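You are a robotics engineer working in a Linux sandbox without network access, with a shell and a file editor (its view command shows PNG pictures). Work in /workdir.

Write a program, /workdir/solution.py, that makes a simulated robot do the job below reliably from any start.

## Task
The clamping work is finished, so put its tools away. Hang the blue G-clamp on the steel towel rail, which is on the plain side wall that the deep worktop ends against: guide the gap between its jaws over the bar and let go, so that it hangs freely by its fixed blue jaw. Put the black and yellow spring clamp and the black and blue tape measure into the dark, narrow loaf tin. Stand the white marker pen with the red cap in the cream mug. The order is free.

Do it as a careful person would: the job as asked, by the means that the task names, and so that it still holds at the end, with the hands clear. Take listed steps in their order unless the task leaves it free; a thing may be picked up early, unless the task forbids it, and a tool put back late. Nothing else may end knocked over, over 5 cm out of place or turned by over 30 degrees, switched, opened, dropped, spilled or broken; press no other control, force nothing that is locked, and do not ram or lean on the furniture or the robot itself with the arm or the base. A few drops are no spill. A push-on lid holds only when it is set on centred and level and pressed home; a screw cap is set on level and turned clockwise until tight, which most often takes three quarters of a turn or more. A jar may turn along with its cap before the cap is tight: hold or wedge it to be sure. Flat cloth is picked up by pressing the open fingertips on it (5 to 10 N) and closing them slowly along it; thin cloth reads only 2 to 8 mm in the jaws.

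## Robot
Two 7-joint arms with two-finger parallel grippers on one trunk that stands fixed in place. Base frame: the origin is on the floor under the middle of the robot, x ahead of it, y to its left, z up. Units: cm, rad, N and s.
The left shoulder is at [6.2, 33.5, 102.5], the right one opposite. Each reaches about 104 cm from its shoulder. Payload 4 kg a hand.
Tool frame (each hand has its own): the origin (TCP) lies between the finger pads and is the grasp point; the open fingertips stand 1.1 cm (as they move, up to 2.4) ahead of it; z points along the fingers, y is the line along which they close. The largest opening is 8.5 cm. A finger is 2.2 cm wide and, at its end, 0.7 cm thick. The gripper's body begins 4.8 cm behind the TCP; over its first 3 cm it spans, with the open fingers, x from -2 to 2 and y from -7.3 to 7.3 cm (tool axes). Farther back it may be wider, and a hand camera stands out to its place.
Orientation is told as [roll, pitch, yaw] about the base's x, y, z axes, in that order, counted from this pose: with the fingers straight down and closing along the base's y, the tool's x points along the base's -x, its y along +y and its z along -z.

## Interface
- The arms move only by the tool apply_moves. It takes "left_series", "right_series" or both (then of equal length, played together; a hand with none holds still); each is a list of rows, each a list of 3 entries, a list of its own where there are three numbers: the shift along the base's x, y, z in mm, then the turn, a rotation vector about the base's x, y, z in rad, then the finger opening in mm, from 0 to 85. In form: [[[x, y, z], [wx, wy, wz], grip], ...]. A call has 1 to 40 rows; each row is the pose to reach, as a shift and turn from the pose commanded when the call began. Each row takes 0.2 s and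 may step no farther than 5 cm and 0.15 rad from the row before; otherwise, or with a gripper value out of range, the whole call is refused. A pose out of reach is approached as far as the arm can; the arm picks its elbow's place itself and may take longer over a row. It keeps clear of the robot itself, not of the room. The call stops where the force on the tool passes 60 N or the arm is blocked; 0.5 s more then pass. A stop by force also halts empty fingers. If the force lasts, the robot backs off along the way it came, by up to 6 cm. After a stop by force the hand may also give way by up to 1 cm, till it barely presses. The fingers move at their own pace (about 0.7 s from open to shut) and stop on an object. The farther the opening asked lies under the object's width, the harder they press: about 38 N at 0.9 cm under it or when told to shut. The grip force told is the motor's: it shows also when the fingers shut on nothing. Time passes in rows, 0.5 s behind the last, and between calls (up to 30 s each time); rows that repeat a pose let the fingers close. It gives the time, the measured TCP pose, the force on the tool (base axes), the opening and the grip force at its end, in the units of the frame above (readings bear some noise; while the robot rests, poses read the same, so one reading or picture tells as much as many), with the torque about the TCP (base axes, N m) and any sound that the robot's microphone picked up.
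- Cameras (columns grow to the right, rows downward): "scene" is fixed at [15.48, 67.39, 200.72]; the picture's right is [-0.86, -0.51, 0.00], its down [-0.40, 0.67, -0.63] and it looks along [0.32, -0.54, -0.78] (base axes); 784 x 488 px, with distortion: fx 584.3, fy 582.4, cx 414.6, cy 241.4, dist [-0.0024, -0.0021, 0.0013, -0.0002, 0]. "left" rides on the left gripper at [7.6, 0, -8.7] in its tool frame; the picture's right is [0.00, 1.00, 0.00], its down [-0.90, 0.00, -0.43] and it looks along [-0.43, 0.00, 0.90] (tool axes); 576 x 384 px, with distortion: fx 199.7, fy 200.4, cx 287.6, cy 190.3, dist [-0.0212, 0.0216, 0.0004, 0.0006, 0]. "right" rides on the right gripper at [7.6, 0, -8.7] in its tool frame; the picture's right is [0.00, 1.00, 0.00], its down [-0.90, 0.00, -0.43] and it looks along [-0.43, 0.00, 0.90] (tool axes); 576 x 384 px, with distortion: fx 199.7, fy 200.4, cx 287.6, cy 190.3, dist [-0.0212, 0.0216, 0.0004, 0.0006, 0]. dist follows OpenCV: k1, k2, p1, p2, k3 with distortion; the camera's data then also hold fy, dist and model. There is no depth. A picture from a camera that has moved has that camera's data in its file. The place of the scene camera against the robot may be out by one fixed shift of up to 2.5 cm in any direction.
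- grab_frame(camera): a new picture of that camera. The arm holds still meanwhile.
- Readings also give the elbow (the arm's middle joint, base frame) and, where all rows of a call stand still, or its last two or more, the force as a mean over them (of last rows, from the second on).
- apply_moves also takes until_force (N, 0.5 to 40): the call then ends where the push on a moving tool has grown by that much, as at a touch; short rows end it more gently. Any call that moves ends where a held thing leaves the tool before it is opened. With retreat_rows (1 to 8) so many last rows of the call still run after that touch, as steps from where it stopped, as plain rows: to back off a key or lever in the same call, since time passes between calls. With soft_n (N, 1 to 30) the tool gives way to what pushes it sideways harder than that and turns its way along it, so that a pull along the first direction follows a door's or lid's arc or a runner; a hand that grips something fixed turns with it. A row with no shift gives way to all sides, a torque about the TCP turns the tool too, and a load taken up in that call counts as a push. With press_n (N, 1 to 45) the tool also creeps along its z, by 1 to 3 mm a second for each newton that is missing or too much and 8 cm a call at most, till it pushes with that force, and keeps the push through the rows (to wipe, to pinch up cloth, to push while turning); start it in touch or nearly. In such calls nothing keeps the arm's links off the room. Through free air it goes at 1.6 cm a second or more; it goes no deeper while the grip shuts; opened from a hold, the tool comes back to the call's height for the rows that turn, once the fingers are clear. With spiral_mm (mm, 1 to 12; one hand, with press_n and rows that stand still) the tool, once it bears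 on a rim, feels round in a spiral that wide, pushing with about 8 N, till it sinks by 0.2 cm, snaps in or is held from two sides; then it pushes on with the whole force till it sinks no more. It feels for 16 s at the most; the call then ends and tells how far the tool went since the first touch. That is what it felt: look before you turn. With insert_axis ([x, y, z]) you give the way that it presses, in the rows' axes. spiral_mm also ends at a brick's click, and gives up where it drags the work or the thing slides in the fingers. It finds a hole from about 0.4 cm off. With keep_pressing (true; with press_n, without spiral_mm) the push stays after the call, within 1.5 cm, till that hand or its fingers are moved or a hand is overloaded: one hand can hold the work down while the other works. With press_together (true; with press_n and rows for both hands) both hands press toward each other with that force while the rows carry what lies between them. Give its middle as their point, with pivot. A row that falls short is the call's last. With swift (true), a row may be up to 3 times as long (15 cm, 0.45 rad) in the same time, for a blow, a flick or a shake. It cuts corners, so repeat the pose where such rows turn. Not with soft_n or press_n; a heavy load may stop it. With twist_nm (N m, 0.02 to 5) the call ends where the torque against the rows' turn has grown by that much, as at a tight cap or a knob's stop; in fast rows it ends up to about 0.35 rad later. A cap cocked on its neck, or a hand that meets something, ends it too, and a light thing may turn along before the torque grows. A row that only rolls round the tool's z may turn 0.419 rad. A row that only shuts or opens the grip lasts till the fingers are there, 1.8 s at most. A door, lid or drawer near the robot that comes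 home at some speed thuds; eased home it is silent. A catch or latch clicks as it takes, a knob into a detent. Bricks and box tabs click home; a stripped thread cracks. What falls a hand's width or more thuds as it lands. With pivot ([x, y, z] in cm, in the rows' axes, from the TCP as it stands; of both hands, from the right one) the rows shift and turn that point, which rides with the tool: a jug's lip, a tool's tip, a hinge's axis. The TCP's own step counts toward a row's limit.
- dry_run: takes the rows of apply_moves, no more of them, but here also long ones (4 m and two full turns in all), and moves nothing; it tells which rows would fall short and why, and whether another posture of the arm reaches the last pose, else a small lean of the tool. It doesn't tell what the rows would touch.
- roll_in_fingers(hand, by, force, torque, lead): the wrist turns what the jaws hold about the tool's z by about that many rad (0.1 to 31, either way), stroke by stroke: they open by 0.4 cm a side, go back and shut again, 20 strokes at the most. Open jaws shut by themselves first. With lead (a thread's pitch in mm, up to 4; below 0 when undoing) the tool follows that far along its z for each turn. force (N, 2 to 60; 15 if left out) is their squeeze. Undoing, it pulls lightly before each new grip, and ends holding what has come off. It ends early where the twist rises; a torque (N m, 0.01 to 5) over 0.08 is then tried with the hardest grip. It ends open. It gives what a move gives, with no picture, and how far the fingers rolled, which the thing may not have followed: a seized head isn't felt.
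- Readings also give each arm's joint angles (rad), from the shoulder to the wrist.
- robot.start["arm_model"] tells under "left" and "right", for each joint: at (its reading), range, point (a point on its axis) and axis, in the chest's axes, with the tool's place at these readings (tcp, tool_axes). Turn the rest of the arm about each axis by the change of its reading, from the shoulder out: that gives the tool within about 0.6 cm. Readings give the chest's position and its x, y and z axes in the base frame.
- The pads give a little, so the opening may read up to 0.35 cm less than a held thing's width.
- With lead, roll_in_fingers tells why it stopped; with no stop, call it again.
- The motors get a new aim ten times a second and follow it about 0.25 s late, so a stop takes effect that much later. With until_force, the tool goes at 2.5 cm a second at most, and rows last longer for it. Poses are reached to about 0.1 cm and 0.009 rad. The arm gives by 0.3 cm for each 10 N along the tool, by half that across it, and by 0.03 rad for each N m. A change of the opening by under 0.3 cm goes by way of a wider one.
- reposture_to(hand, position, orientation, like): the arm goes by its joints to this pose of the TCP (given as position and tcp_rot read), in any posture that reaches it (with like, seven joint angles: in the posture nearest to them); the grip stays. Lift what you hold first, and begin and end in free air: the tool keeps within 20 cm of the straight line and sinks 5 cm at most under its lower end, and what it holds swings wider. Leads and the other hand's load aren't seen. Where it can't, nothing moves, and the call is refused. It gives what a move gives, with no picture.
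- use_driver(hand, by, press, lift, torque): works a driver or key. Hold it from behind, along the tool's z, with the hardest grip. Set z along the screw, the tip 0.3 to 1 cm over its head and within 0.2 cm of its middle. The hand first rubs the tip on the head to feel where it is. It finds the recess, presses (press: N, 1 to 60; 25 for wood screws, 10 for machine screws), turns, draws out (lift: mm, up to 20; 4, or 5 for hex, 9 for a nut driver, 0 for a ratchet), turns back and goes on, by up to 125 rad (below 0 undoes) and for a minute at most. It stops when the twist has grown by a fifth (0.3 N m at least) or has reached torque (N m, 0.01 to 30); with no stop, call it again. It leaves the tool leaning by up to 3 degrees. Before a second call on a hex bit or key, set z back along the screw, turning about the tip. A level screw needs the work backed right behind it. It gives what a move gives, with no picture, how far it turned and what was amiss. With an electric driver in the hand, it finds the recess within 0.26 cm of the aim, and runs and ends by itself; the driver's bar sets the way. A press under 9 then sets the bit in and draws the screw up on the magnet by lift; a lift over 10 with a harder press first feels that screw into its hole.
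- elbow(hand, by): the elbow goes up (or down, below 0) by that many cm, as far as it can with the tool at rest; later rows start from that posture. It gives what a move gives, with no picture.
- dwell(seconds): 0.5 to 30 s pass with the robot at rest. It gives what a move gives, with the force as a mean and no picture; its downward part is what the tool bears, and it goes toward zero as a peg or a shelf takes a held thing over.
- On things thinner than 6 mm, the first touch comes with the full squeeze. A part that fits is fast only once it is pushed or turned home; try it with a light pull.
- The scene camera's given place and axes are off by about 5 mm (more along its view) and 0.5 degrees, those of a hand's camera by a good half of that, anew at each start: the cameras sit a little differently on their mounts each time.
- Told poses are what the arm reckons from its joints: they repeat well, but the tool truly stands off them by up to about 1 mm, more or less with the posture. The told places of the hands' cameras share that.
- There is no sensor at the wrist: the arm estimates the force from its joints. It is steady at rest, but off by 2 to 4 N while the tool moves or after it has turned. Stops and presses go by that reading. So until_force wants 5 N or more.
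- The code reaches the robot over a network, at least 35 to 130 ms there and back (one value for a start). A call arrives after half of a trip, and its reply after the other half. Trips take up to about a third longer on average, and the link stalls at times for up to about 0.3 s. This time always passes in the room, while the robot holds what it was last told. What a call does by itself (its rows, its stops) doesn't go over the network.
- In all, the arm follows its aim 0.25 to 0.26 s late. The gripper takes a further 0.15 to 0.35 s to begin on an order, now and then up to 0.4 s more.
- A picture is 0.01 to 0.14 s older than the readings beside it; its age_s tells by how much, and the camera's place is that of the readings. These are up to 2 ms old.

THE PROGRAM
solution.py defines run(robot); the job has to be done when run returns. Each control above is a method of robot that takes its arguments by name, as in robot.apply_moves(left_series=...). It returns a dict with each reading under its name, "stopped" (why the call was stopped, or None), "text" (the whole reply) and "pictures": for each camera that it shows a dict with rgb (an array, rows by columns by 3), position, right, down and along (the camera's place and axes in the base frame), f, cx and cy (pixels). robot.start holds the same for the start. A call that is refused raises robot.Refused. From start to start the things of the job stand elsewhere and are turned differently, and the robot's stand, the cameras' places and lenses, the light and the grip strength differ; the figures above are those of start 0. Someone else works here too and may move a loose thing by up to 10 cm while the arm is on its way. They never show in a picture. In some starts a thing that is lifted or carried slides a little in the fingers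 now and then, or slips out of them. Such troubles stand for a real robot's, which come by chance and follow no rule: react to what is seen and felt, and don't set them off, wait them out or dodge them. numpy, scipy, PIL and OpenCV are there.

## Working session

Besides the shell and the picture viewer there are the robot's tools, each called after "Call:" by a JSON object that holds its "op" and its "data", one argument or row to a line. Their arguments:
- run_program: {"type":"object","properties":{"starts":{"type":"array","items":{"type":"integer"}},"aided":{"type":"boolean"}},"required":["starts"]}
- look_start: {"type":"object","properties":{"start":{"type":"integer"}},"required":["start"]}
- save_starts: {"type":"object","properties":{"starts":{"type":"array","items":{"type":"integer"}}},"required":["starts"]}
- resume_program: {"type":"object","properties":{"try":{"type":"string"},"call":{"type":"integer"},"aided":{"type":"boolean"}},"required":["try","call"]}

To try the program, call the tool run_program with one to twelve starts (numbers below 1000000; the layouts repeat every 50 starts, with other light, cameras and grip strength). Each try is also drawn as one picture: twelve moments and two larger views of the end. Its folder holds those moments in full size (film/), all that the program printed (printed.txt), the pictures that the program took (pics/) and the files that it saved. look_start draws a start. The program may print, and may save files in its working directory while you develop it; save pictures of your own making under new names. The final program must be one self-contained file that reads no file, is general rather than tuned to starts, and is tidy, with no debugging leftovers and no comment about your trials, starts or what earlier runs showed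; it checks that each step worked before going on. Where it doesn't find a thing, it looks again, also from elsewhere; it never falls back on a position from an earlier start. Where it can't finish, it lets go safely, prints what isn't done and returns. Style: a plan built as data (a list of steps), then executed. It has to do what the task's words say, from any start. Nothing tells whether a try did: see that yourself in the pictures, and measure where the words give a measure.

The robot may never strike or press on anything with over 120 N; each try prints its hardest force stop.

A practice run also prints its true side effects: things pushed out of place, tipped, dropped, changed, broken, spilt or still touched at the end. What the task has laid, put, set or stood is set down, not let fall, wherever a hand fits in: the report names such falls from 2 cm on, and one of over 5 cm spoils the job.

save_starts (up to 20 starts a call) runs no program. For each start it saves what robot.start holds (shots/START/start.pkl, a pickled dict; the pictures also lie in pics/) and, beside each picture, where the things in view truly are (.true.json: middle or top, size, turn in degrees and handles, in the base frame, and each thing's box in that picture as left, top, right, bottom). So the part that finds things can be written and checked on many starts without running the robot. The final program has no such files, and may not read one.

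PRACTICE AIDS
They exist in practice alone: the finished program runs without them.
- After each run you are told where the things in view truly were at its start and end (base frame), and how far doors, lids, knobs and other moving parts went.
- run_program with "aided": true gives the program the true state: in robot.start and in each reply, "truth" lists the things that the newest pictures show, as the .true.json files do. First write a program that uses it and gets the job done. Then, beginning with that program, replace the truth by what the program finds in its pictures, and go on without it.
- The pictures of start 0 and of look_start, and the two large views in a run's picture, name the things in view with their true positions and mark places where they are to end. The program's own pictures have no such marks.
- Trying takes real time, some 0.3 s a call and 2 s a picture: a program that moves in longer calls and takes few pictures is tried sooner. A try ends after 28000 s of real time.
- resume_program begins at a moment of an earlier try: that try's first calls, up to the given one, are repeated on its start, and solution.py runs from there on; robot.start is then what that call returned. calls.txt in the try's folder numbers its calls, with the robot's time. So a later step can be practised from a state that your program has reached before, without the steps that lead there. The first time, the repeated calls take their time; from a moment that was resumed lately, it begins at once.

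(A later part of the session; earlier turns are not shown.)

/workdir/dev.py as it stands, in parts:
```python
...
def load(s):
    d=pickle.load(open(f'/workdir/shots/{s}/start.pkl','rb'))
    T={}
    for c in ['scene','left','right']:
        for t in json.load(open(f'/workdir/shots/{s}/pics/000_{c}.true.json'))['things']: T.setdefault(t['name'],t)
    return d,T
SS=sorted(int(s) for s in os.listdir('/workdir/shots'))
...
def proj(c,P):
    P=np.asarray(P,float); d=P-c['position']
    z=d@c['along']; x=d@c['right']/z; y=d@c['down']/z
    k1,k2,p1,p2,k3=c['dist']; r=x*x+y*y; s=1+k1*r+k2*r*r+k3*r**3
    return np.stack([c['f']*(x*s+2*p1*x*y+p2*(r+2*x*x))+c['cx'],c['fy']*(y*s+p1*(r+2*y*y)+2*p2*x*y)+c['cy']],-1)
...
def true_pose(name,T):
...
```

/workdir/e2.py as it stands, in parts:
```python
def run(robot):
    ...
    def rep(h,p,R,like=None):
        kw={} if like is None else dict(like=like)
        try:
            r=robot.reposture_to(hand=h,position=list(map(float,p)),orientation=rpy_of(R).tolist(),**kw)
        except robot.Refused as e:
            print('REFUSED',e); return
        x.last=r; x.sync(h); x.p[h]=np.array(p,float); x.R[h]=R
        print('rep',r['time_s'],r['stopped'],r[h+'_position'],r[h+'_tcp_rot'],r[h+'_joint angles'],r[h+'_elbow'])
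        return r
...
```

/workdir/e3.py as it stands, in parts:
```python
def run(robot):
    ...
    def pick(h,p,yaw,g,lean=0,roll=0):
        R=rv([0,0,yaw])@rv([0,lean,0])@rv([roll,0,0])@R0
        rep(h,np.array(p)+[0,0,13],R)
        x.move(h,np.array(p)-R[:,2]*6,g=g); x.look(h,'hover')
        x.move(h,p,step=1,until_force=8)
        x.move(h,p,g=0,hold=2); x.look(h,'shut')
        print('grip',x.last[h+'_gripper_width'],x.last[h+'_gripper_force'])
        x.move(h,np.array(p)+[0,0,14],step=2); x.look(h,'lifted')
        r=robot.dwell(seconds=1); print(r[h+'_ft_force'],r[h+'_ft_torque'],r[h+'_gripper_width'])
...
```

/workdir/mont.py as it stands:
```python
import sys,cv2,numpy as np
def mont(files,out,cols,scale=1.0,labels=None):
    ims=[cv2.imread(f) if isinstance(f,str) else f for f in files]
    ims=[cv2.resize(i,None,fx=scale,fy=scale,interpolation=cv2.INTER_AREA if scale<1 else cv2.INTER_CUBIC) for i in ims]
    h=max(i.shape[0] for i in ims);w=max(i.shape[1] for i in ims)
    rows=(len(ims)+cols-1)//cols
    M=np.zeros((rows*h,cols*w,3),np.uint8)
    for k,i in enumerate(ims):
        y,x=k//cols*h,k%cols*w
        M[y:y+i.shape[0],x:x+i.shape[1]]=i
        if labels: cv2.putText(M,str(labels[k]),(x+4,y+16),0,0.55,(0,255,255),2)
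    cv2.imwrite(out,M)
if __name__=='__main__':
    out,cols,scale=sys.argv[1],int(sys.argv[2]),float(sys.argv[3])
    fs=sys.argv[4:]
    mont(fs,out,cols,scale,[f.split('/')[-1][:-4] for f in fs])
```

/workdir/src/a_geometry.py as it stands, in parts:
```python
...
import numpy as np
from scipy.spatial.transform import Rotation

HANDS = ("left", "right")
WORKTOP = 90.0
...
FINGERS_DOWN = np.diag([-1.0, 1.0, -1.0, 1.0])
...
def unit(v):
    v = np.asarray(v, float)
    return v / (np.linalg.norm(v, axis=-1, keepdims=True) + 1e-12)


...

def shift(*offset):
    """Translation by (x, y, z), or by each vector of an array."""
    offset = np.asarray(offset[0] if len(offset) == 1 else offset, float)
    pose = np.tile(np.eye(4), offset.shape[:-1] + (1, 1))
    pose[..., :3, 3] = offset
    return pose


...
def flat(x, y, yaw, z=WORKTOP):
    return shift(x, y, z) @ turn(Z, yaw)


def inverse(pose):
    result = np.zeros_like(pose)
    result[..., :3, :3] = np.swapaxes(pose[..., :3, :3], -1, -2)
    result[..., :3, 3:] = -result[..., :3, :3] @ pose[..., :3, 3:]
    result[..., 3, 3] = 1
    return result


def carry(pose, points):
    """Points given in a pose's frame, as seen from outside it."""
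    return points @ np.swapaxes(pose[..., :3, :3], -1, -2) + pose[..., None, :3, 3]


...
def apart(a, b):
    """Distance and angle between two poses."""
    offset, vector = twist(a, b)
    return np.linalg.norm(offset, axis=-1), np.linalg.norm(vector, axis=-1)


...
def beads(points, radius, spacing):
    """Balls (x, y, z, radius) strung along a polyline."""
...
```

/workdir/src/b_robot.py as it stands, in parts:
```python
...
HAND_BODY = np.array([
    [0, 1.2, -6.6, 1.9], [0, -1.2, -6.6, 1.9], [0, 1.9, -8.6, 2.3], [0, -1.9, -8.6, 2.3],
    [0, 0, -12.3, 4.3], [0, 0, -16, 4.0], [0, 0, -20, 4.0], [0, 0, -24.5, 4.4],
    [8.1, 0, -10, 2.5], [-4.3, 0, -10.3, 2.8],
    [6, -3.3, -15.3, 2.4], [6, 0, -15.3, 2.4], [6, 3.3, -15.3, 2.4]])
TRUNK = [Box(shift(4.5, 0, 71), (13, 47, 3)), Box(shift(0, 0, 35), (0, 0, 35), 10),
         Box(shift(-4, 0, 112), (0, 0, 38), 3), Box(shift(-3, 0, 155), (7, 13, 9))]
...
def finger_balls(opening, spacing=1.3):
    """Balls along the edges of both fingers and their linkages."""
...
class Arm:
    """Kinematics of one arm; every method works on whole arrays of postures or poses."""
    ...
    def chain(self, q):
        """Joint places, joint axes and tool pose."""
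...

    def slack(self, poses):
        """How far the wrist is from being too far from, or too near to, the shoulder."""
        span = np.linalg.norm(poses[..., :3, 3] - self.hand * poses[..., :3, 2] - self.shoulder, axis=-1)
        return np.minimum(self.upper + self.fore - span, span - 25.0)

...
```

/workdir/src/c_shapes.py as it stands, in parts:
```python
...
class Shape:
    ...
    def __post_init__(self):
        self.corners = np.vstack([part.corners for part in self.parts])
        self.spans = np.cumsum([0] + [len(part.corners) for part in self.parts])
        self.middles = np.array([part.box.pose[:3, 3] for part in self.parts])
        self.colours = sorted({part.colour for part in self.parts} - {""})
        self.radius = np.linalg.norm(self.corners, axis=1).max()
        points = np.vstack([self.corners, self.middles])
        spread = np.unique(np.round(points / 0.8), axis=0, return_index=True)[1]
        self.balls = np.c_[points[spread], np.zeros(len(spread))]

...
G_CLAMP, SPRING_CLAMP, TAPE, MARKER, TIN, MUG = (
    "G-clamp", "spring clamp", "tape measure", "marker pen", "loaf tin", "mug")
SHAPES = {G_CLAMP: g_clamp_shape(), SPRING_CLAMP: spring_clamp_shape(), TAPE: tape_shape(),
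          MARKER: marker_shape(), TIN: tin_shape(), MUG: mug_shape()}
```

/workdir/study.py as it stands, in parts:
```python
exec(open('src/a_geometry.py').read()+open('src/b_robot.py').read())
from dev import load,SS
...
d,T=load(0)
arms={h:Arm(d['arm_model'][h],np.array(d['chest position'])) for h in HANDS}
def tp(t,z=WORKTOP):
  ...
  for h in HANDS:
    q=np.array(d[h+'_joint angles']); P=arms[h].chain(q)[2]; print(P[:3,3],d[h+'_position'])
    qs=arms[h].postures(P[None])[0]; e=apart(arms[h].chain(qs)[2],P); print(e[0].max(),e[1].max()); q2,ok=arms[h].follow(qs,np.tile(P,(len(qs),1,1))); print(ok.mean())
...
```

View /workdir/view/a.png

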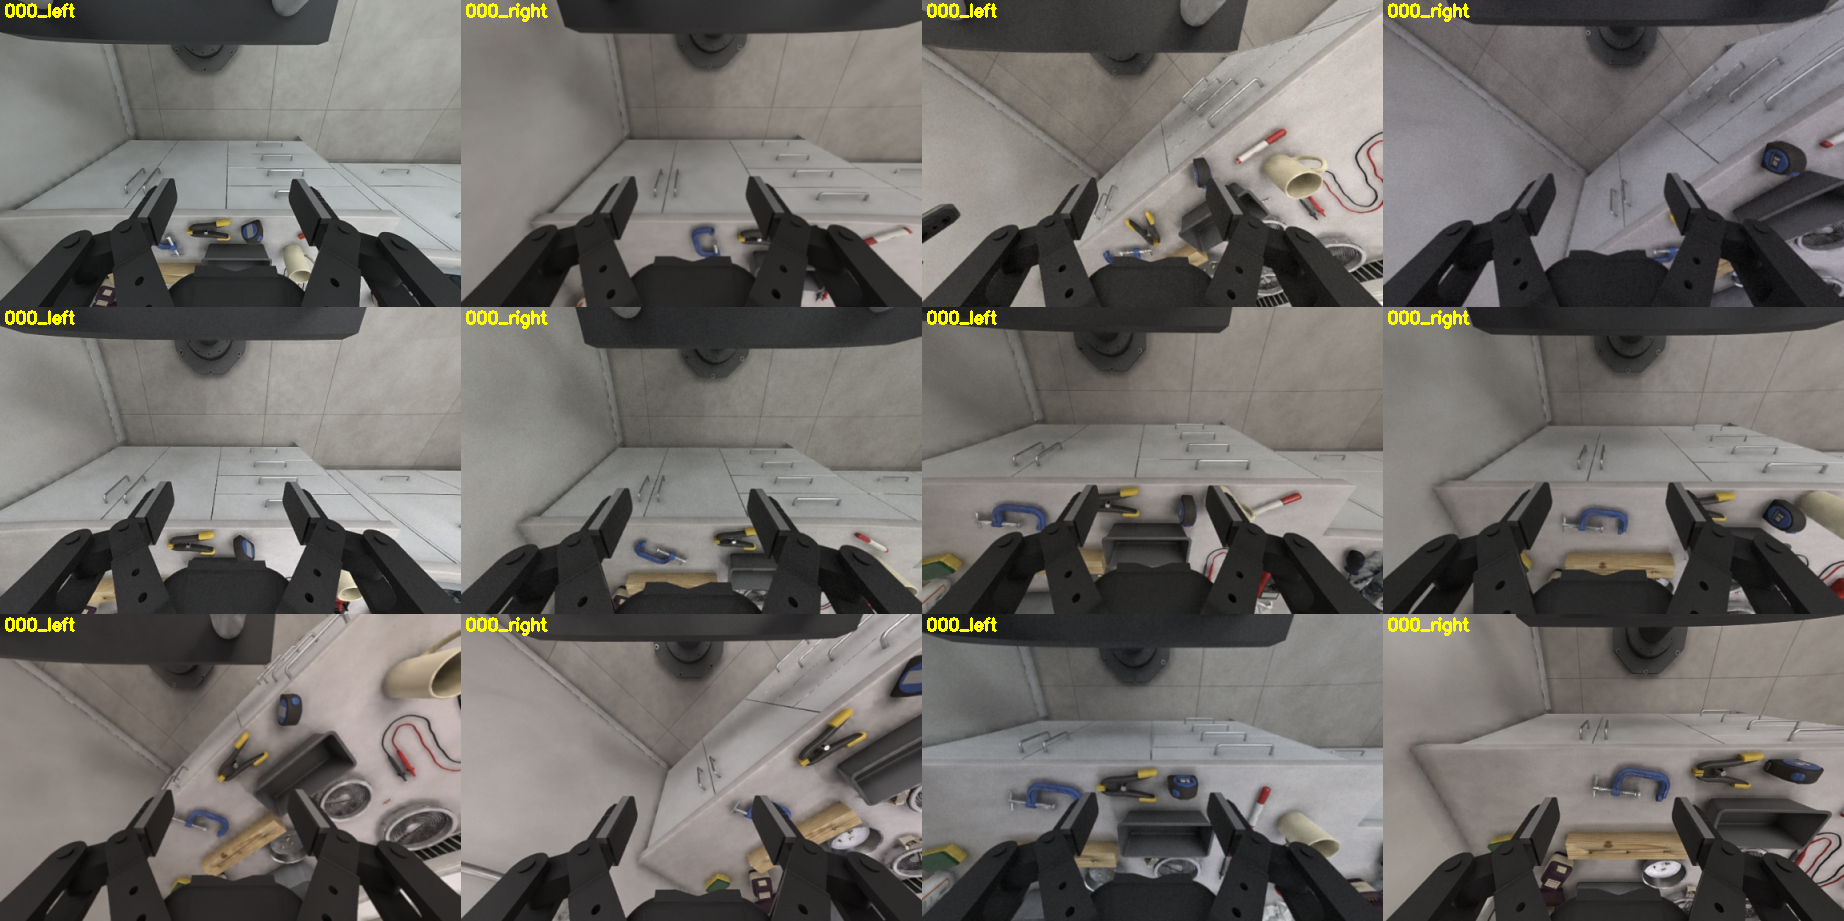

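```bash
cd /workdir && sed -i 's/^from scipy.spatial.transform import Rotation/from scipy.optimize import minimize\nfrom scipy.spatial.transform import Rotation/' src/a_geometry.py && python - <<'E'
s=open('src/a_geometry.py').read()
s=s.replace('''def inverse(pose):''','''def facing(place, direction, side=X):
    """Pose at a place whose z points along a direction and whose x is nearest to side."""
    forward = unit(direction)
    across = unit(np.cross(forward, side))
    pose = shift(place)
    pose[..., :3, :3] = np.stack([np.cross(across, forward), across, forward], axis=-1)
    return pose


def inverse(pose):''')
s=s.replace('''def shift(*offset):''','''def ramp(value, low, high):
    return np.clip((value - low) / (high - low), 0, 1)


def shift(*offset):''')
open('src/a_geometry.py','w').write(s)
s=open('src/b_robot.py').read()
s=s.replace('''    def slack(self, poses):''','''    def outline(self, q, tool, opening):
        """Balls that fill what the arm and its hand can hide from a camera."""
        places = self.chain(q)[0]
        fingers = finger_balls(opening, 0.6) * [0.55, 1, 1, 1] + [0, 0, 0, 0.5]
        hand = np.vstack([fingers, HAND_BODY, PALM])
        links = beads([places[1] - 28 * Z, places[1], places[3], places[5]], 5.6, 3.0)
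        return np.vstack([np.c_[carry(tool, hand[:, :3]), hand[:, 3]], links])

    def slack(self, poses):''')
s=s.replace('''TRUNK = [''','''PALM = np.array([[0.6, y, z, 1.9] for y in (-3, -1, 1, 3) for z in (-6.3, -8)])
TRUNK = [''')
open('src/b_robot.py','w').write(s)
E
cat > src/d_vision.py <<'E'


# ------------------------------------------------------------------- vision

COLOUR_WEIGHTS = {"blue": 1.0, "yellow": 1.0, "red": 1.0, "cream": 1.0, "dark": 0.6, "white": 0.4}


class Picture:
    """A camera picture as hue and lightness, with the distance at which the robot blocks each pixel."""

    def __init__(self, data, robot_balls):
        self.eye = np.array(data["position"], float)
        self.axes = np.array([data["right"], data["down"], data["along"]], float).T
        self.focal = np.array([data["f"], data.get("fy", data["f"])])
        self.centre = np.array([data["cx"], data["cy"]])
        self.lens = data.get("dist", np.zeros(5))
        logs = np.log(cv2.GaussianBlur(np.asarray(data["rgb"], np.float32), (0, 0), 0.7) + 6)
        self.light = logs.mean(axis=2)
        hue = logs[..., :2] - logs[..., 1:]
        hue -= np.median(hue[self.light > np.median(self.light)], axis=0)
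        self.cover = self._cover(robot_balls)
        self.layers = np.dstack([hue, self.light, self.cover])

    def _cover(self, balls):
        rows, columns = self.light.shape
        rays = self.rays(np.dstack(np.meshgrid(np.arange(1.5, columns, 4), np.arange(1.5, rows, 4))))
        cover = np.full(rays.shape[:2], 999, np.float32)
        for centre, radius in zip(balls[:, :3] - self.eye, balls[:, 3]):
            distance = np.linalg.norm(centre)
            if distance > radius + 2:
                hit = rays @ centre > np.sqrt(distance ** 2 - radius ** 2)
                cover[hit] = np.minimum(cover[hit], distance - radius)
        return cv2.resize(cover, (columns, rows), interpolation=cv2.INTER_NEAREST)

    def rays(self, pixels):
        plane = (pixels - self.centre) / self.focal
        return unit(plane @ self.axes[:, :2].T + self.axes[:, 2])

    def pixels(self, points):
        local = ((points - self.eye) @ self.axes).astype(np.float32)
        depth = np.maximum(local[..., 2], 1e-3)
        x, y = np.clip(local[..., 0] / depth, -3, 3), np.clip(local[..., 1] / depth, -3, 3)
        k1, k2, p1, p2, k3 = map(float, self.lens)
        r = np.minimum(x * x + y * y, 3.5)
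        scale = 1 + r * (k1 + r * (k2 + r * k3))
        u = (x * scale + 2 * p1 * x * y + p2 * (r + 2 * x * x)) * float(self.focal[0]) + float(self.centre[0])
        v = (y * scale + 2 * p2 * x * y + p1 * (r + 2 * y * y)) * float(self.focal[1]) + float(self.centre[1])
        return np.where(local[..., 2] > 1, u, np.float32(-9)), v

    def sample(self, layers, points):
        """The layers' values where a grid of points appears; zero outside the picture."""
        return cv2.remap(layers, *self.pixels(points), cv2.INTER_LINEAR)


def colour_maps(reddish, yellowish, light):
    """How surely each pixel shows each colour, from 0 to 1; light is relative to the surroundings."""
    maps = {"blue": ramp(-yellowish - 0.5 * reddish, 0.10, 0.30),
            "yellow": ramp(yellowish - np.maximum(reddish - 0.2, 0), 0.20, 0.50),
            "red": ramp(reddish - 0.7 * np.maximum(yellowish, 0), 0.15, 0.50)}
    plain = 1 - np.maximum(np.maximum(maps["blue"], maps["yellow"]), maps["red"])
    maps["cream"] = ramp(yellowish, 0.03, 0.11) * ramp(reddish, 0.17, 0.10) * ramp(light, -1.1, -0.7)
    maps["dark"] = ramp(light, -0.35, -0.9) * plain
    maps["white"] = ramp(light, -0.2, 0.05) * plain
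    return maps


class Patch:
    """The part of a picture that falls on a square plane, made ready to compare with one shape."""

    def __init__(self, picture, shape, plane, half, scale, others):
        self.shape, self.plane, self.scale, self.middle = shape, plane, scale, int(half * scale)
        self.to_plane = inverse(plane)
        self.eye = carry(self.to_plane, picture.eye[None])[0]
        self.offsets = np.arange(-self.middle, self.middle + 1) / scale
        points = plane[:3, 3] + self.offsets[None, :, None] * plane[:3, 0] + self.offsets[:, None, None] * plane[:3, 1]
        reddish, yellowish, light, cover = np.moveaxis(picture.sample(picture.layers, points), -1, 0)
        free = cover > np.linalg.norm(points - picture.eye, axis=-1) + 3
        usual = np.percentile(light[free], 75) if free.any() else 0.0
        maps = colour_maps(reddish, yellowish, light - usual)
        shown = np.dstack([maps[colour] for colour in shape.colours]).astype(np.float32)
        free = np.repeat(free[..., None], len(shape.colours), axis=2)
        for other, pose in others:
            outline = self.draw(pose, other).any(axis=2)
            nearer = np.linalg.norm(pose[:3, 3] - picture.eye) < np.linalg.norm(plane[:3, 3] - picture.eye) + 4
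            free[outline] &= [not nearer and colour not in other.colours for colour in shape.colours]
        telling = np.array([COLOUR_WEIGHTS[colour] == 1 for colour in shape.colours])
        self.known = free | (telling & (shown > 0.5))
        self.shown = np.where(self.known, shown, 0).astype(np.float32)
        self.weights = np.array([COLOUR_WEIGHTS[colour] for colour in shape.colours], np.float32)
        around = self._blur(self.shown, 0.7) / np.maximum(self._blur(self.known.astype(np.float32), 0.7), 1e-3)
        self.gain = (self.known * self.weights * (2 * self.shown - 0.5 - around)).astype(np.float32)

    def _blur(self, layers, width):
        return cv2.GaussianBlur(layers, (0, 0), width * self.scale).reshape(layers.shape)

    def draw(self, pose, shape=None):
        """One layer for each of the shape's colours, set where the camera would see it."""
        shape, local = shape or self.shape, self.to_plane @ pose
        rays = carry(local, shape.corners) - self.eye
        reach = abs(self.eye[2]) / np.maximum(-np.sign(self.eye[2]) * rays[:, 2], 0.5)
        spots = (((self.eye[:2] + rays[:, :2] * reach[:, None]) * self.scale + self.middle) * 16).astype(np.int32)
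        canvas = np.zeros((len(self.offsets), len(self.offsets), len(shape.colours)), np.float32)
        for i in np.argsort(-np.linalg.norm(carry(local, shape.middles) - self.eye, axis=1)):
            hull = cv2.convexHull(spots[shape.spans[i]:shape.spans[i + 1]])
            cv2.fillConvexPoly(canvas, hull, shape.paints[i], shift=4)
        return canvas

    def fit(self, pose):
        """Area by which the picture bears a pose out."""
        return float(np.vdot(self.draw(pose), self.gain)) / self.scale ** 2

    def _ring(self, canvas):
        layer = canvas[..., self.shape.colours.index(self.shape.key)]
        inner, outer = (cv2.dilate(layer, cv2.getStructuringElement(cv2.MORPH_ELLIPSE, (size, size)))
                        for size in (2 * int(width * self.scale) + 1 for width in (0.8, 2.8)))
        return outer - inner

    def judge(self, pose):
        """How well the visible part matches (1 at best), and what share of the key colour is visible."""
        canvas, key = self.draw(pose), self.shape.colours.index(self.shape.key)
        visible = (canvas * self.known).sum(axis=(0, 1))
        matched = (canvas * self.shown).sum(axis=(0, 1)) / (visible + 0.1 * self.scale ** 2)
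        ring = self._ring(canvas) * self.known[..., key]
        spill = (ring * self.shown[..., key]).sum() / (ring.sum() + 1)
        match = min(matched[key], np.average(matched, weights=self.weights * (visible > 0) + 1e-6)) - spill
        return match, visible[key] / (canvas[..., key].sum() + 1)

    def sweep(self, pose):
        """A rough match for the pose shifted to each pixel of the plane."""
        canvas, key = self.draw(pose), self.shape.colours.index(self.shape.key)
        ring = self._ring(canvas)
        stencil = canvas / (canvas.sum(axis=(0, 1)) + 1) * self.weights / self.weights.sum()
        stencil[..., key] -= ring / (ring.sum() + 1)
        rows, columns = np.nonzero(stencil.any(axis=2))
        top, left = rows.min(initial=self.middle), columns.min(initial=self.middle)
        stencil = stencil[top:rows.max(initial=self.middle) + 1, left:columns.max(initial=self.middle) + 1]
        shown = np.where(self.known, self.shown, np.float32(0.25))
        return sum(cv2.filter2D(shown[..., i], -1, stencil[..., i], anchor=(int(self.middle - left), int(self.middle - top)))
                   for i in range(len(self.weights)))


@dataclass
class Sighting:
    pose: np.ndarray
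    match: float
    visible: float

    @property
    def merit(self):
        return self.match * min(1.0, 0.5 + self.visible)


def polish(score, pose, frame, freedoms, step=0.7, lever=6.0):
    """Climbs to the best pose nearby; freedoms index the frame's three shifts and three turns."""
    def moved(amounts):
        motion = np.zeros(6)
        motion[freedoms] = amounts
        change = shift(motion[:3])
        change[:3, :3] = cv2.Rodrigues(motion[3:] / lever)[0]
        return frame @ change @ inverse(frame) @ pose

    best = np.zeros(len(freedoms))
    for size in (step, -step / 2):
        simplex = best + size * np.eye(len(best) + 1, len(best), -1)
        best = minimize(lambda amounts: -score(moved(amounts)), best, method="Nelder-Mead",
                        options={"initial_simplex": simplex, "xatol": 0.06, "fatol": np.inf}).x
    return moved(best)


def close_patch(picture, shape, pose, others):
    place = carry(pose, shape.centre[None])[0]
    return Patch(picture, shape, facing(place, place - picture.eye, picture.axes[:, 0]), shape.radius + 4, 5.0, others)


def settle(shape, picture, pose, others):
    """Fits a thing that rests on a level surface near a given pose."""
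    patch = close_patch(picture, shape, pose, others)
    pose = polish(patch.fit, pose, shift(pose[:3, 3]), [0, 1, 5])
    return Sighting(pose, *patch.judge(pose))


def seek(shape, picture, place, reach, others, level=WORKTOP, tries=5):
    """The best match for a thing that rests within reach of a place."""
    plane = shift(place[0], place[1], level + carry(shape.rests[0], shape.centre[None])[0, 2])
    patch = Patch(picture, shape, plane, reach + shape.radius + 3, 1.5, others)
    yaws = np.radians(np.arange(0, 180 if shape.symmetric else 360, 15))
    poses = np.array([flat(place[0], place[1], yaw, level) @ rest for rest in shape.rests for yaw in yaws])
    scores = np.array([patch.sweep(pose) for pose in poses])
    xs, ys = np.meshgrid(patch.offsets, patch.offsets)
    scores[:, np.hypot(xs, ys) > reach] = -9
    sightings = []
    while len(sightings) < tries and (not sightings or scores.max() > max(s.merit for s in sightings) - 0.35):
        index, row, column = np.unravel_index(scores.argmax(), scores.shape)
        x, y = xs[row, column], ys[row, column]
        sightings.append(settle(shape, picture, shift(x, y, 0) @ poses[index], others))
        alike = apart(poses, poses[index])[1] < (1.0 if len(sightings) < 3 else 4.0)
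        scores[alike[:, None, None] & (np.hypot(xs - x, ys - y) < shape.radius / 2)] = -9
    return max(sightings, key=lambda sighting: sighting.merit)
E
python - <<'E'
s=open('/workdir/src/c_shapes.py').read()
s=s.replace('''        self.radius = np.linalg.norm(self.corners, axis=1).max()
''','''        self.paints = [[float(part.colour == colour) for colour in self.colours] for part in self.parts]
        self.centre = (self.corners.min(axis=0) + self.corners.max(axis=0)) / 2
        self.radius = np.linalg.norm(self.corners - self.centre, axis=1).max()
''')
open('/workdir/src/c_shapes.py','w').write(s)
E
cat > lib.py <<'E'
import glob,time,sys
for f in sorted(glob.glob('/workdir/src/*.py')): exec(compile(open(f).read(),f,'exec'))
from dev import *
from mont import mont
np.set_printoptions(precision=2,suppress=True,linewidth=200)
def toolpose(d,h):
    P=shift(d[h+'_position']); P[:3,:3]=Rotation.from_euler('xyz',d[h+'_tcp_rot']).as_matrix(); return P@FINGERS_DOWN
def arms_of(d): return {h:Arm(d['arm_model'][h],np.array(d['chest position'])) for h in HANDS}
def balls_of(d,arms): return np.vstack([arms[h].outline(np.array(d[h+'_joint angles']),toolpose(d,h),d[h+'_gripper_width']) for h in HANDS])
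def overlay(c,items,k=2,cover=None):
    c=dict(c); c.update(f=c['f']*k,fy=c['fy']*k,cx=c['cx']*k+(k-1)/2,cy=c['cy']*k+(k-1)/2); im=cv2.resize(c['rgb'][...,::-1],None,fx=k,fy=k,interpolation=cv2.INTER_CUBIC)
    for n,P,col in items:
        S=SHAPES[n]; L=np.zeros(im.shape[:2],np.uint8); W=carry(P,S.corners)
        if ((W-c['position'])@c['along']).min()<1: continue
        uv=np.clip(proj(c,W),-5000,5000); dep=np.linalg.norm(carry(P,S.middles)-c['position'],axis=1)
        for i in np.argsort(-dep):
            cl=S.parts[i].colour
            cv2.fillConvexPoly(L,cv2.convexHull((uv[S.spans[i]:S.spans[i+1]]*16).astype(np.int32)),1+S.colours.index(cl) if cl else 9,shift=4)
        im[cv2.dilate(L,np.ones((2,2)))!=L]=col
    if cover is not None:
        L=cv2.resize((cover<900).astype(np.uint8),im.shape[1::-1],interpolation=0); im[cv2.dilate(L,np.ones((2,2)))!=L]=(255,0,255)
    return im
def perr(n,P,Q):
    a=np.degrees(apart(P,Q)[1])
    if SHAPES[n].symmetric: a=min(a,180-a)
    return P[:2,3]-Q[:2,3],a
E
cat > tv1.py <<'E'
from lib import *
ORDER=[TIN,G_CLAMP,MUG,SPRING_CLAMP,TAPE,MARKER]
for s in map(int,sys.argv[1:]) if len(sys.argv)>1 else SS:
    d,T=load(s); arms=arms_of(d); t0=time.time(); p=Picture(d['pictures']['scene'],balls_of(d,arms)); found={}; out=[]
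    for n in ORDER:
        found[n]=seek(SHAPES[n],p,(60,20),62,[(SHAPES[k],v.pose) for k,v in found.items() if v.merit>.4])
    E={n:perr(n,found[n].pose,true_pose(n,T)) for n in ORDER if true_pose(n,T) is not None}
    off=np.median([e[0] for e in E.values()],axis=0)
    print(s,'%.1fs'%(time.time()-t0),'off %.1f'%np.linalg.norm(off),*['%s %.1f/%d m%.2f v%.1f%s|'%(n[:2],np.linalg.norm(e[0]-off),e[1],found[n].match,found[n].visible,'!!' if np.linalg.norm(e[0]-off)>1.5 or e[1]>20 else '') for n,e in E.items()])
    if len(sys.argv)>1: cv2.imwrite(f'view/s{s}.png',overlay(d['pictures']['scene'],[(n,v.pose,(0,255,0)) for n,v in found.items()],1,p.cover))
E
python tv1.py
```

```text
0 2.6s off 1.7 lo 0.3/0 m0.73 v1.0| G- 0.4/1 m0.85 v1.0| mu 0.2/2 m0.89 v1.0| sp 0.2/1 m0.89 v1.0| ta 0.1/0 m0.84 v1.0| ma 0.1/0 m0.80 v1.0|
1 2.1s off 1.8 lo 0.6/0 m0.86 v1.0| G- 0.5/0 m0.89 v1.0| mu 0.6/19 m0.66 v1.0| sp 0.1/0 m0.77 v1.0| ta 0.2/2 m0.81 v1.0| ma 0.5/1 m0.56 v0.4|
2 1.7s off 0.5 lo 0.0/2 m0.72 v1.0| G- 0.9/2 m0.82 v1.0| sp 0.4/0 m0.74 v1.0| ta 0.2/2 m0.68 v1.0| ma 0.6/0 m0.71 v1.0|
3 1.8s off 0.3 lo 0.6/0 m0.71 v1.0| G- 0.5/0 m0.89 v1.0| mu 0.6/4 m0.65 v1.0| sp 0.1/0 m0.81 v1.0| ta 0.2/0 m0.70 v1.0| ma 0.4/1 m0.74 v1.0|
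4 1.9s off 2.5 lo 0.7/0 m0.63 v1.0| G- 0.2/0 m0.88 v1.0| mu 0.5/2 m0.79 v1.0| sp 0.0/0 m0.72 v1.0| ta 0.2/0 m0.75 v1.0| ma 0.2/0 m0.68 v1.0|
5 2.1s off 2.4 lo 0.7/0 m0.78 v1.0| G- 0.3/0 m0.90 v1.0| mu 0.5/0 m0.66 v1.0| sp 0.2/1 m0.72 v0.7| ta 0.6/2 m0.62 v1.0| ma 0.2/0 m0.77 v1.0|
6 1.9s off 1.0 lo 0.8/0 m0.65 v1.0| G- 0.5/0 m0.91 v1.0| mu 0.6/61 m0.74 v1.0!!| sp 0.1/1 m0.75 v1.0| ta 0.1/0 m0.66 v1.0| ma 0.5/3 m0.74 v1.0|
7 2.0s off 1.2 lo 0.4/0 m0.70 v1.0| G- 0.3/0 m0.88 v1.0| sp 0.0/1 m0.72 v0.6| ta 0.2/0 m0.84 v1.0| ma 0.7/2 m0.71 v1.0|
8 2.1s off 0.5 lo 0.4/0 m0.76 v1.0| G- 0.3/0 m0.89 v1.0| mu 52.4/137 m0.65 v0.6!!| sp 0.4/2 m0.59 v0.5| ta 0.9/0 m0.73 v1.0| ma 11.3/20 m0.09 v1.0!!|
9 2.1s off 0.8 lo 0.3/0 m0.77 v1.0| G- 0.2/0 m0.86 v1.0| mu 0.2/2 m0.66 v1.0| sp 0.2/0 m0.78 v1.0| ta 0.3/0 m0.87 v1.0| ma 8.6/163 m0.66 v1.0!!|
10 2.2s off 0.9 lo 0.8/0 m0.74 v1.0| G- 0.2/0 m0.92 v1.0| mu 0.4/1 m0.67 v1.0| sp 0.3/1 m0.78 v0.8| ta 0.2/0 m0.87 v1.0| ma 8.9/179 m0.73 v1.0!!|
11 2.3s off 2.6 lo 0.4/0 m0.80 v1.0| G- 0.3/0 m0.90 v1.0| mu 43.3/34 m0.63 v1.0!!| sp 0.1/0 m0.78 v1.0| ta 0.2/0 m0.72 v1.0| ma 0.7/1 m0.72 v1.0|
12 2.2s off 0.4 lo 0.4/0 m0.85 v1.0| G- 0.8/0 m0.86 v1.0| mu 0.1/1 m0.68 v1.0| sp 0.2/0 m0.77 v1.0| ta 0.1/0 m0.69 v1.0| ma 0.1/0 m0.83 v1.0|
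13 2.2s off 1.3 lo 0.5/0 m0.80 v1.0| G- 0.1/0 m0.84 v1.0| mu 0.4/3 m0.74 v1.0| sp 0.3/1 m0.57 v0.8| ta 0.3/2 m0.89 v1.0| ma 9.0/179 m0.80 v0.8!!|
14 1.8s off 2.0 lo 0.6/0 m0.87 v1.0| G- 0.4/1 m0.85 v1.0| mu 0.7/1 m0.65 v1.0| sp 0.2/1 m0.81 v1.0| ta 0.1/2 m0.81 v1.0| ma 0.4/0 m0.74 v1.0|
15 2.1s off 1.3 lo 0.5/0 m0.65 v1.0| G- 0.0/0 m0.88 v1.0| sp 0.5/0 m0.60 v1.0| ta 48.6/54 m0.59 v1.0!!| ma 1.6/17 m0.62 v1.0!!|
16 2.0s off 1.3 lo 0.5/0 m0.80 v1.0| G- 0.1/0 m0.86 v1.0| mu 43.9/103 m0.64 v1.0!!| sp 0.4/2 m0.69 v0.7| ta 0.3/0 m0.85 v1.0| ma 0.4/0 m0.76 v1.0|
17 1.6s off 0.5 lo 0.8/0 m0.73 v1.0| G- 0.6/1 m0.87 v1.0| mu 0.1/2 m0.70 v1.0| sp 0.1/0 m0.84 v1.0| ta 0.1/0 m0.79 v1.0| ma 0.3/3 m0.77 v1.0|
18 1.7s off 2.0 lo 0.2/0 m0.65 v1.0| G- 0.8/1 m0.91 v1.0| mu 66.9/118 m0.63 v0.9!!| sp 0.2/0 m0.79 v1.0| ta 0.2/0 m0.78 v1.0| ma 27.2/0 m0.00 v0.1!!|
19 1.9s off 1.9 lo 35.9/0 m0.66 v1.0!!| G- 0.6/0 m0.90 v1.0| mu 0.6/33 m0.76 v1.0!!| sp 0.1/0 m0.79 v1.0| ta 0.0/1 m0.75 v1.0| ma 0.4/0 m0.77 v1.0|
20 2.3s off 0.9 lo 0.4/0 m0.83 v1.0| G- 0.2/1 m0.81 v1.0| mu 0.2/0 m0.73 v1.0| sp 0.5/0 m0.70 v1.0| ta 0.2/2 m0.50 v1.0| ma 0.2/0 m0.75 v1.0|
21 2.3s off 0.5 lo 0.5/0 m0.74 v1.0| G- 0.3/0 m0.91 v1.0| mu 0.2/0 m0.64 v1.0| sp 0.1/0 m0.81 v1.0| ta 0.1/0 m0.80 v1.0| ma 9.4/178 m0.64 v1.0!!|
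22 2.2s off 1.7 lo 0.3/0 m0.83 v1.0| G- 0.1/0 m0.85 v1.0| mu 0.3/3 m0.65 v1.0| sp 0.2/0 m0.78 v1.0| ta 0.0/0 m0.85 v1.0| ma 0.0/0 m0.77 v1.0|
23 2.1s off 1.9 lo 0.5/2 m0.79 v1.0| G- 0.6/1 m0.84 v1.0| mu 0.3/0 m0.65 v1.0| sp 0.1/0 m0.68 v1.0| ta 0.2/1 m0.83 v1.0| ma 0.2/0 m0.76 v1.0|
24 2.4s off 2.2 lo 0.5/0 m0.81 v1.0| G- 0.5/0 m0.91 v1.0| mu 0.6/27 m0.58 v1.0!!| sp 0.1/1 m0.80 v1.0| ta 0.1/3 m0.80 v1.0| ma 20.8/27 m0.00 v0.2!!|
25 2.3s off 3.4 lo 0.8/0 m0.54 v1.0| G- 0.4/0 m0.90 v1.0| mu 0.4/10 m0.77 v1.0| sp 0.1/0 m0.83 v1.0| ta 0.1/0 m0.86 v1.0| ma 0.4/0 m0.68 v1.0|
26 2.0s off 1.0 lo 0.7/0 m0.80 v1.0| G- 0.5/0 m0.92 v1.0| mu 0.3/0 m0.59 v1.0| sp 0.4/0 m0.79 v1.0| ta 0.1/2 m0.88 v1.0| ma 0.4/0 m0.81 v1.0|
27 1.7s off 1.6 lo 0.1/0 m0.79 v1.0| G- 0.4/0 m0.83 v1.0| mu 62.2/161 m0.62 v1.0!!| sp 0.4/0 m0.72 v0.7| ta 0.1/0 m0.85 v1.0| ma 1.7/18 m0.61 v1.0!!|
28 2.1s off 1.1 lo 0.6/0 m0.79 v1.0| G- 0.3/0 m0.88 v1.0| sp 0.1/0 m0.60 v0.7| ta 0.0/2 m0.86 v1.0| ma 8.9/175 m0.79 v0.8!!|
29 2.2s off 2.6 lo 0.8/0 m0.74 v1.0| G- 0.1/1 m0.88 v1.0| mu 0.4/1 m0.73 v1.0| sp 0.0/0 m0.70 v1.0| ta 0.1/0 m0.85 v1.0| ma 0.3/0 m0.76 v1.0|
30 2.7s off 3.1 lo 1.0/0 m0.69 v1.0| G- 0.3/0 m0.86 v1.0| mu 0.5/1 m0.86 v1.0| sp 0.1/2 m0.54 v0.7| ta 0.4/0 m0.62 v1.0| ma 0.5/0 m0.70 v1.0|
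31 2.1s off 2.2 lo 0.8/0 m0.75 v1.0| G- 0.2/1 m0.86 v1.0| mu 0.2/3 m0.70 v1.0| sp 0.1/0 m0.74 v1.0| ta 0.2/1 m0.86 v1.0| ma 0.2/2 m0.77 v1.0|
32 2.5s off 1.5 lo 0.5/1 m0.81 v1.0| G- 0.1/1 m0.87 v1.0| mu 0.1/0 m0.63 v1.0| sp 0.2/0 m0.78 v1.0| ta 0.0/2 m0.72 v1.0| ma 0.1/0 m0.74 v1.0|
33 2.7s off 2.4 lo 0.8/0 m0.67 v1.0| G- 0.6/0 m0.87 v1.0| mu 0.7/1 m0.77 v1.0| sp 0.2/0 m0.55 v0.9| ta 0.2/1 m0.84 v1.0| ma 1.0/1 m0.69 v1.0|
34 2.5s off 29.6 lo 30.3/0 m0.84 v1.0!!| G- 30.8/0 m0.86 v1.0!!| mu 38.1/27 m0.57 v1.0!!| sp 30.7/0 m0.83 v1.0!!| ta 43.5/102 m0.45 v1.0!!| ma 44.9/46 m0.00 v0.1!!|
35 1.8s off 2.0 lo 0.4/0 m0.73 v1.0| G- 0.1/1 m0.87 v1.0| mu 1.4/36 m0.78 v1.0!!| sp 0.8/0 m0.56 v0.8| ta 46.0/48 m0.48 v1.0!!| ma 37.6/61 m0.00 v0.2!!|
36 1.9s off 0.4 lo 0.7/0 m0.76 v1.0| G- 0.3/1 m0.90 v1.0| mu 0.1/1 m0.77 v1.0| sp 0.1/2 m0.62 v0.5| ta 0.2/0 m0.73 v0.9| ma 8.7/174 m0.80 v0.9!!|
37 1.9s off 1.2 lo 0.5/0 m0.76 v1.0| G- 0.5/0 m0.91 v1.0| mu 59.7/120 m0.62 v1.0!!| sp 0.1/0 m0.82 v1.0| ta 0.3/0 m0.70 v1.0| ma 0.4/1 m0.74 v1.0|
38 2.1s off 1.5 lo 0.2/0 m0.80 v1.0| G- 0.3/0 m0.89 v1.0| mu 0.7/20 m0.69 v1.0!!| sp 0.6/0 m0.60 v0.8| ta 65.3/32 m0.52 v1.0!!| ma 77.2/106 m0.00 v0.1!!|
39 2.0s off 1.2 lo 0.8/0 m0.74 v1.0| G- 0.3/1 m0.90 v1.0| mu 0.2/4 m0.70 v1.0| sp 0.1/0 m0.80 v1.0| ta 0.1/3 m0.74 v1.0| ma 0.2/0 m0.75 v1.0|
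```

```bash
cd /workdir && sed -i 's/(60,20),62/(50,25),85/' tv1.py && python tv1.py 8 9 11 15 18 19 24 27 34 35 37 38 | grep -o '^[0-9]* \|[a-zG-]* [0-9./]* m[-0-9.]* v[0-9.]*!!' | tr '\n' ' '; python mont.py view/a.png 3 0.8 view/s{8,9,11,15,18,19,24,27,34,35,37,38}.png
```

```text
8  mu 0.7/175 m0.81 v1.0!! 9  11  mu 69.3/152 m0.63 v1.0!! 15  18  mu 67.0/117 m0.62 v0.9!! 19  lo 35.9/0 m0.66 v1.0!! mu 0.6/34 m0.76 v1.0!! 24  ma 8.6/177 m0.72 v1.0!! 27  G- 4.8/180 m0.83 v1.0!! mu 122.4/145 m0.81 v1.0!! sp 62.3/110 m0.45 v1.0!! ma 9.2/179 m0.83 v0.8!! 34  35  mu 1.2/23 m0.79 v1.0!! ta 37.1/30 m0.55 v1.0!! 37  mu 59.8/122 m0.62 v1.0!! 38  ta 65.7/25 m0.51 v1.0!! 
```

View /workdir/view/a.png

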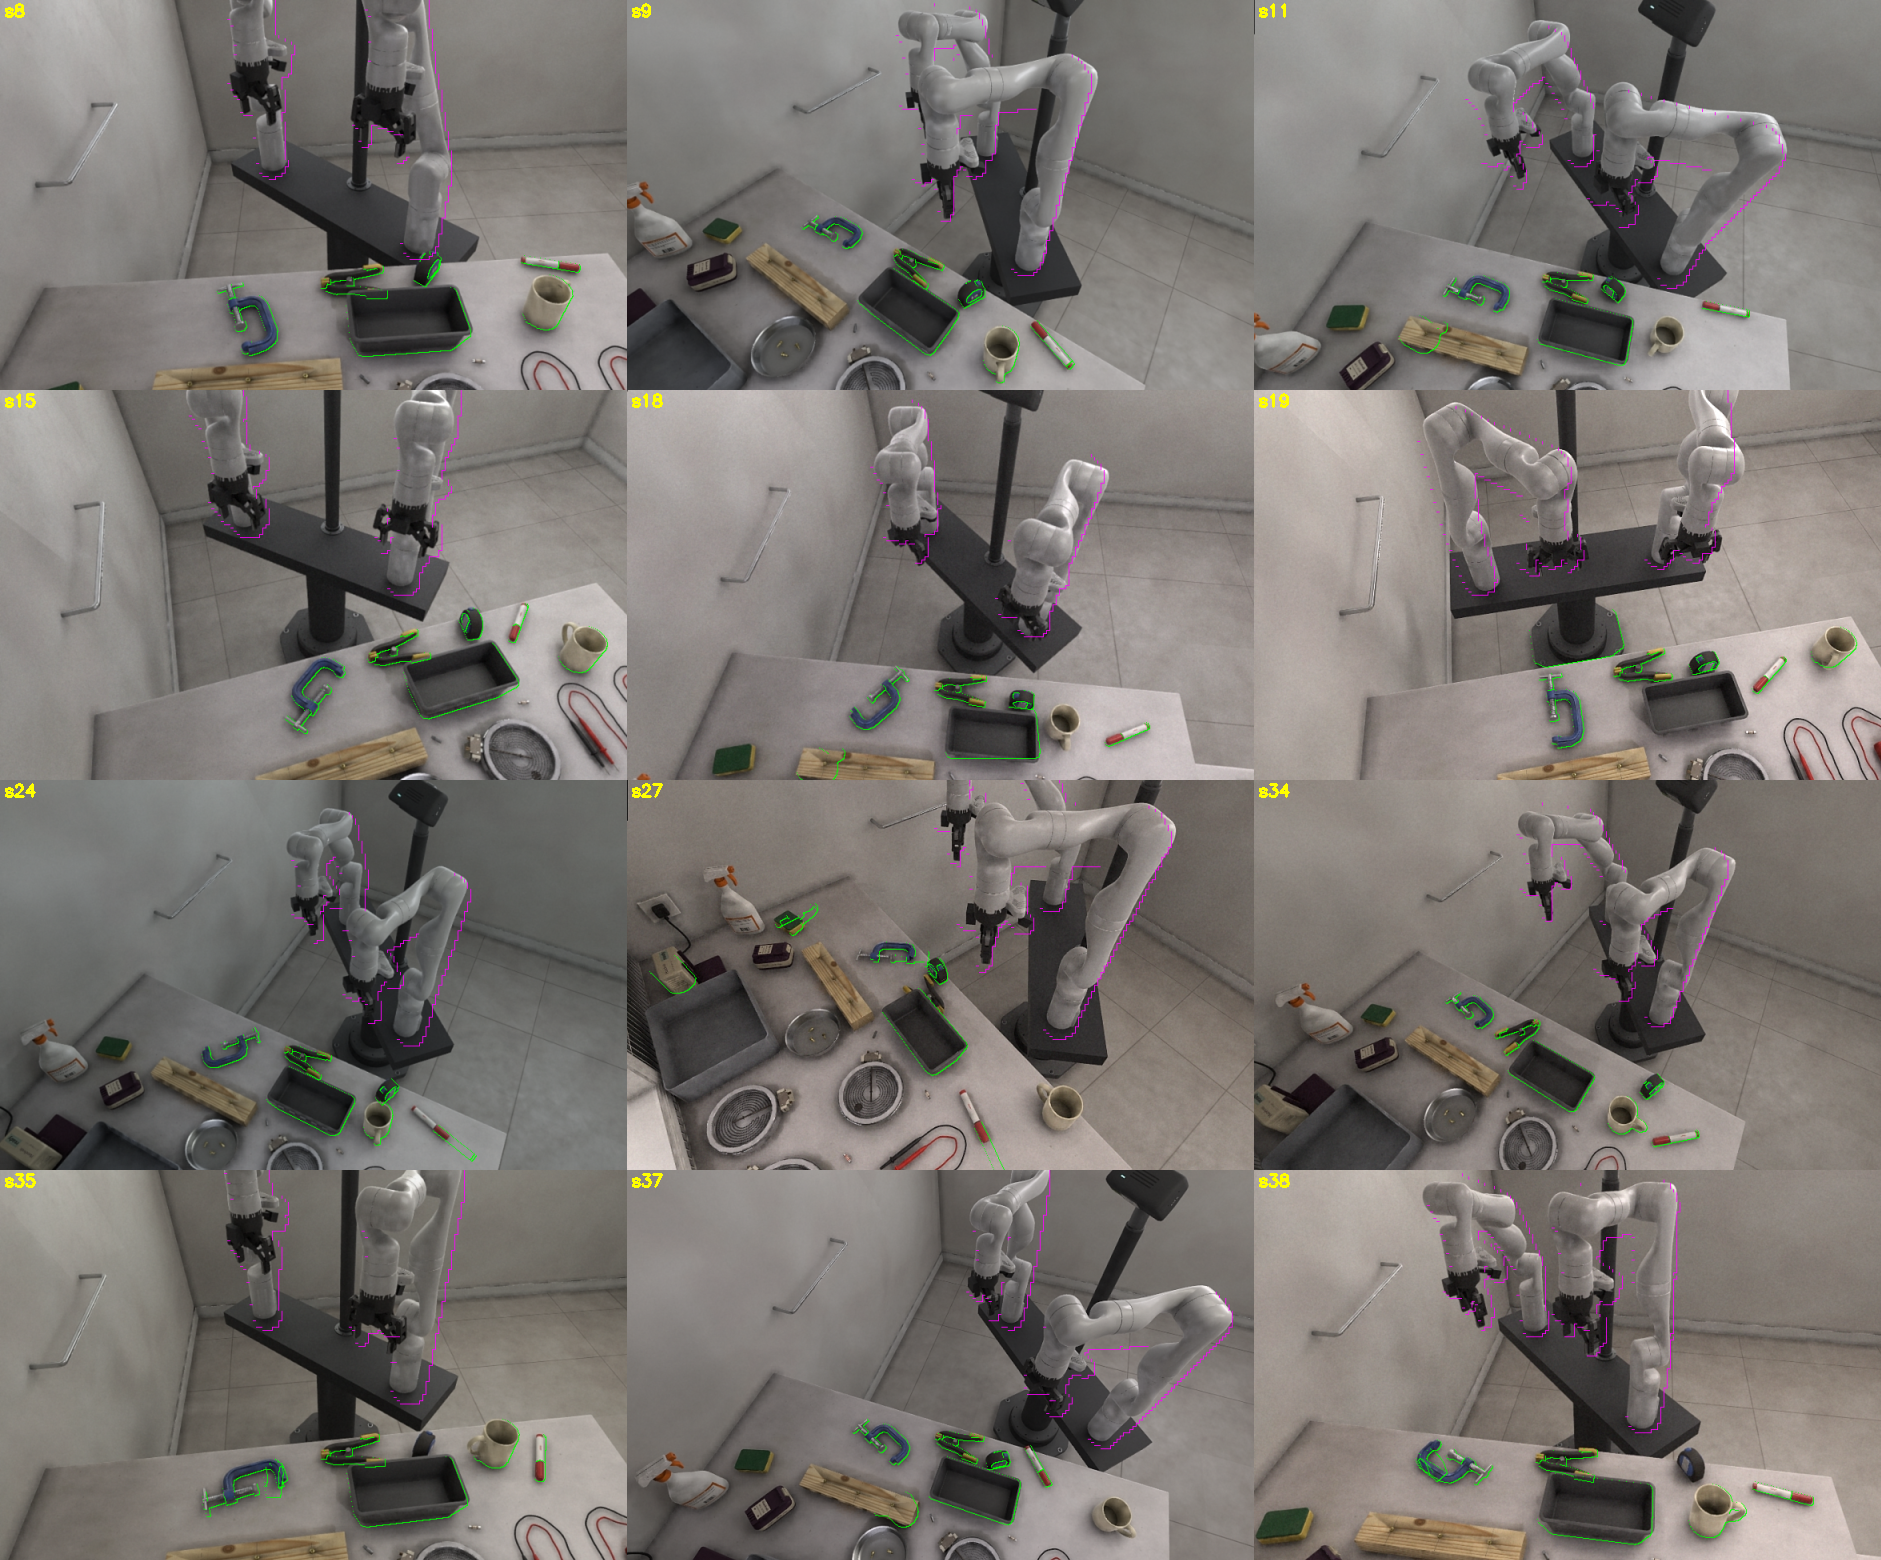

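```bash
cd /workdir && cat > tv2.py <<'E'
from lib import *
ims=[]
for s,n in [(11,MUG),(18,MUG),(37,MUG),(27,MUG),(24,MUG),(19,TIN),(25,TIN),(24,MARKER),(27,MARKER),(13,MARKER),(35,TAPE),(38,TAPE)]:
    d,T=load(s); c=d['pictures']['scene']; p=Picture(c,balls_of(d,arms_of(d))); P=true_pose(n,T)
    pa=close_patch(p,SHAPES[n],P,[]); pl=pa.plane; pts=pl[:3,3]+pa.offsets[None,:,None]*pl[:3,0]+pa.offsets[:,None,None]*pl[:3,1]
    rgb=p.sample(c['rgb'][...,::-1].copy(),pts); L=p.sample(p.layers,pts)
    g=lambda a:cv2.cvtColor((np.clip(a,0,1)*255).astype(np.uint8),8)
    sh=np.zeros_like(rgb); sh[...,:pa.shown.shape[2]]=pa.shown*255
    ims+=[cv2.resize(i,(150,150)) for i in (rgb,g(.5+L[...,0]*1.5),g(.5+L[...,1]*1.5),g(.8+(L[...,2]-np.percentile(L[...,2],75))*.6),sh)]
mont(ims,'view/a.png',10)
E
python tv2.py
```

```text
(no output)
```

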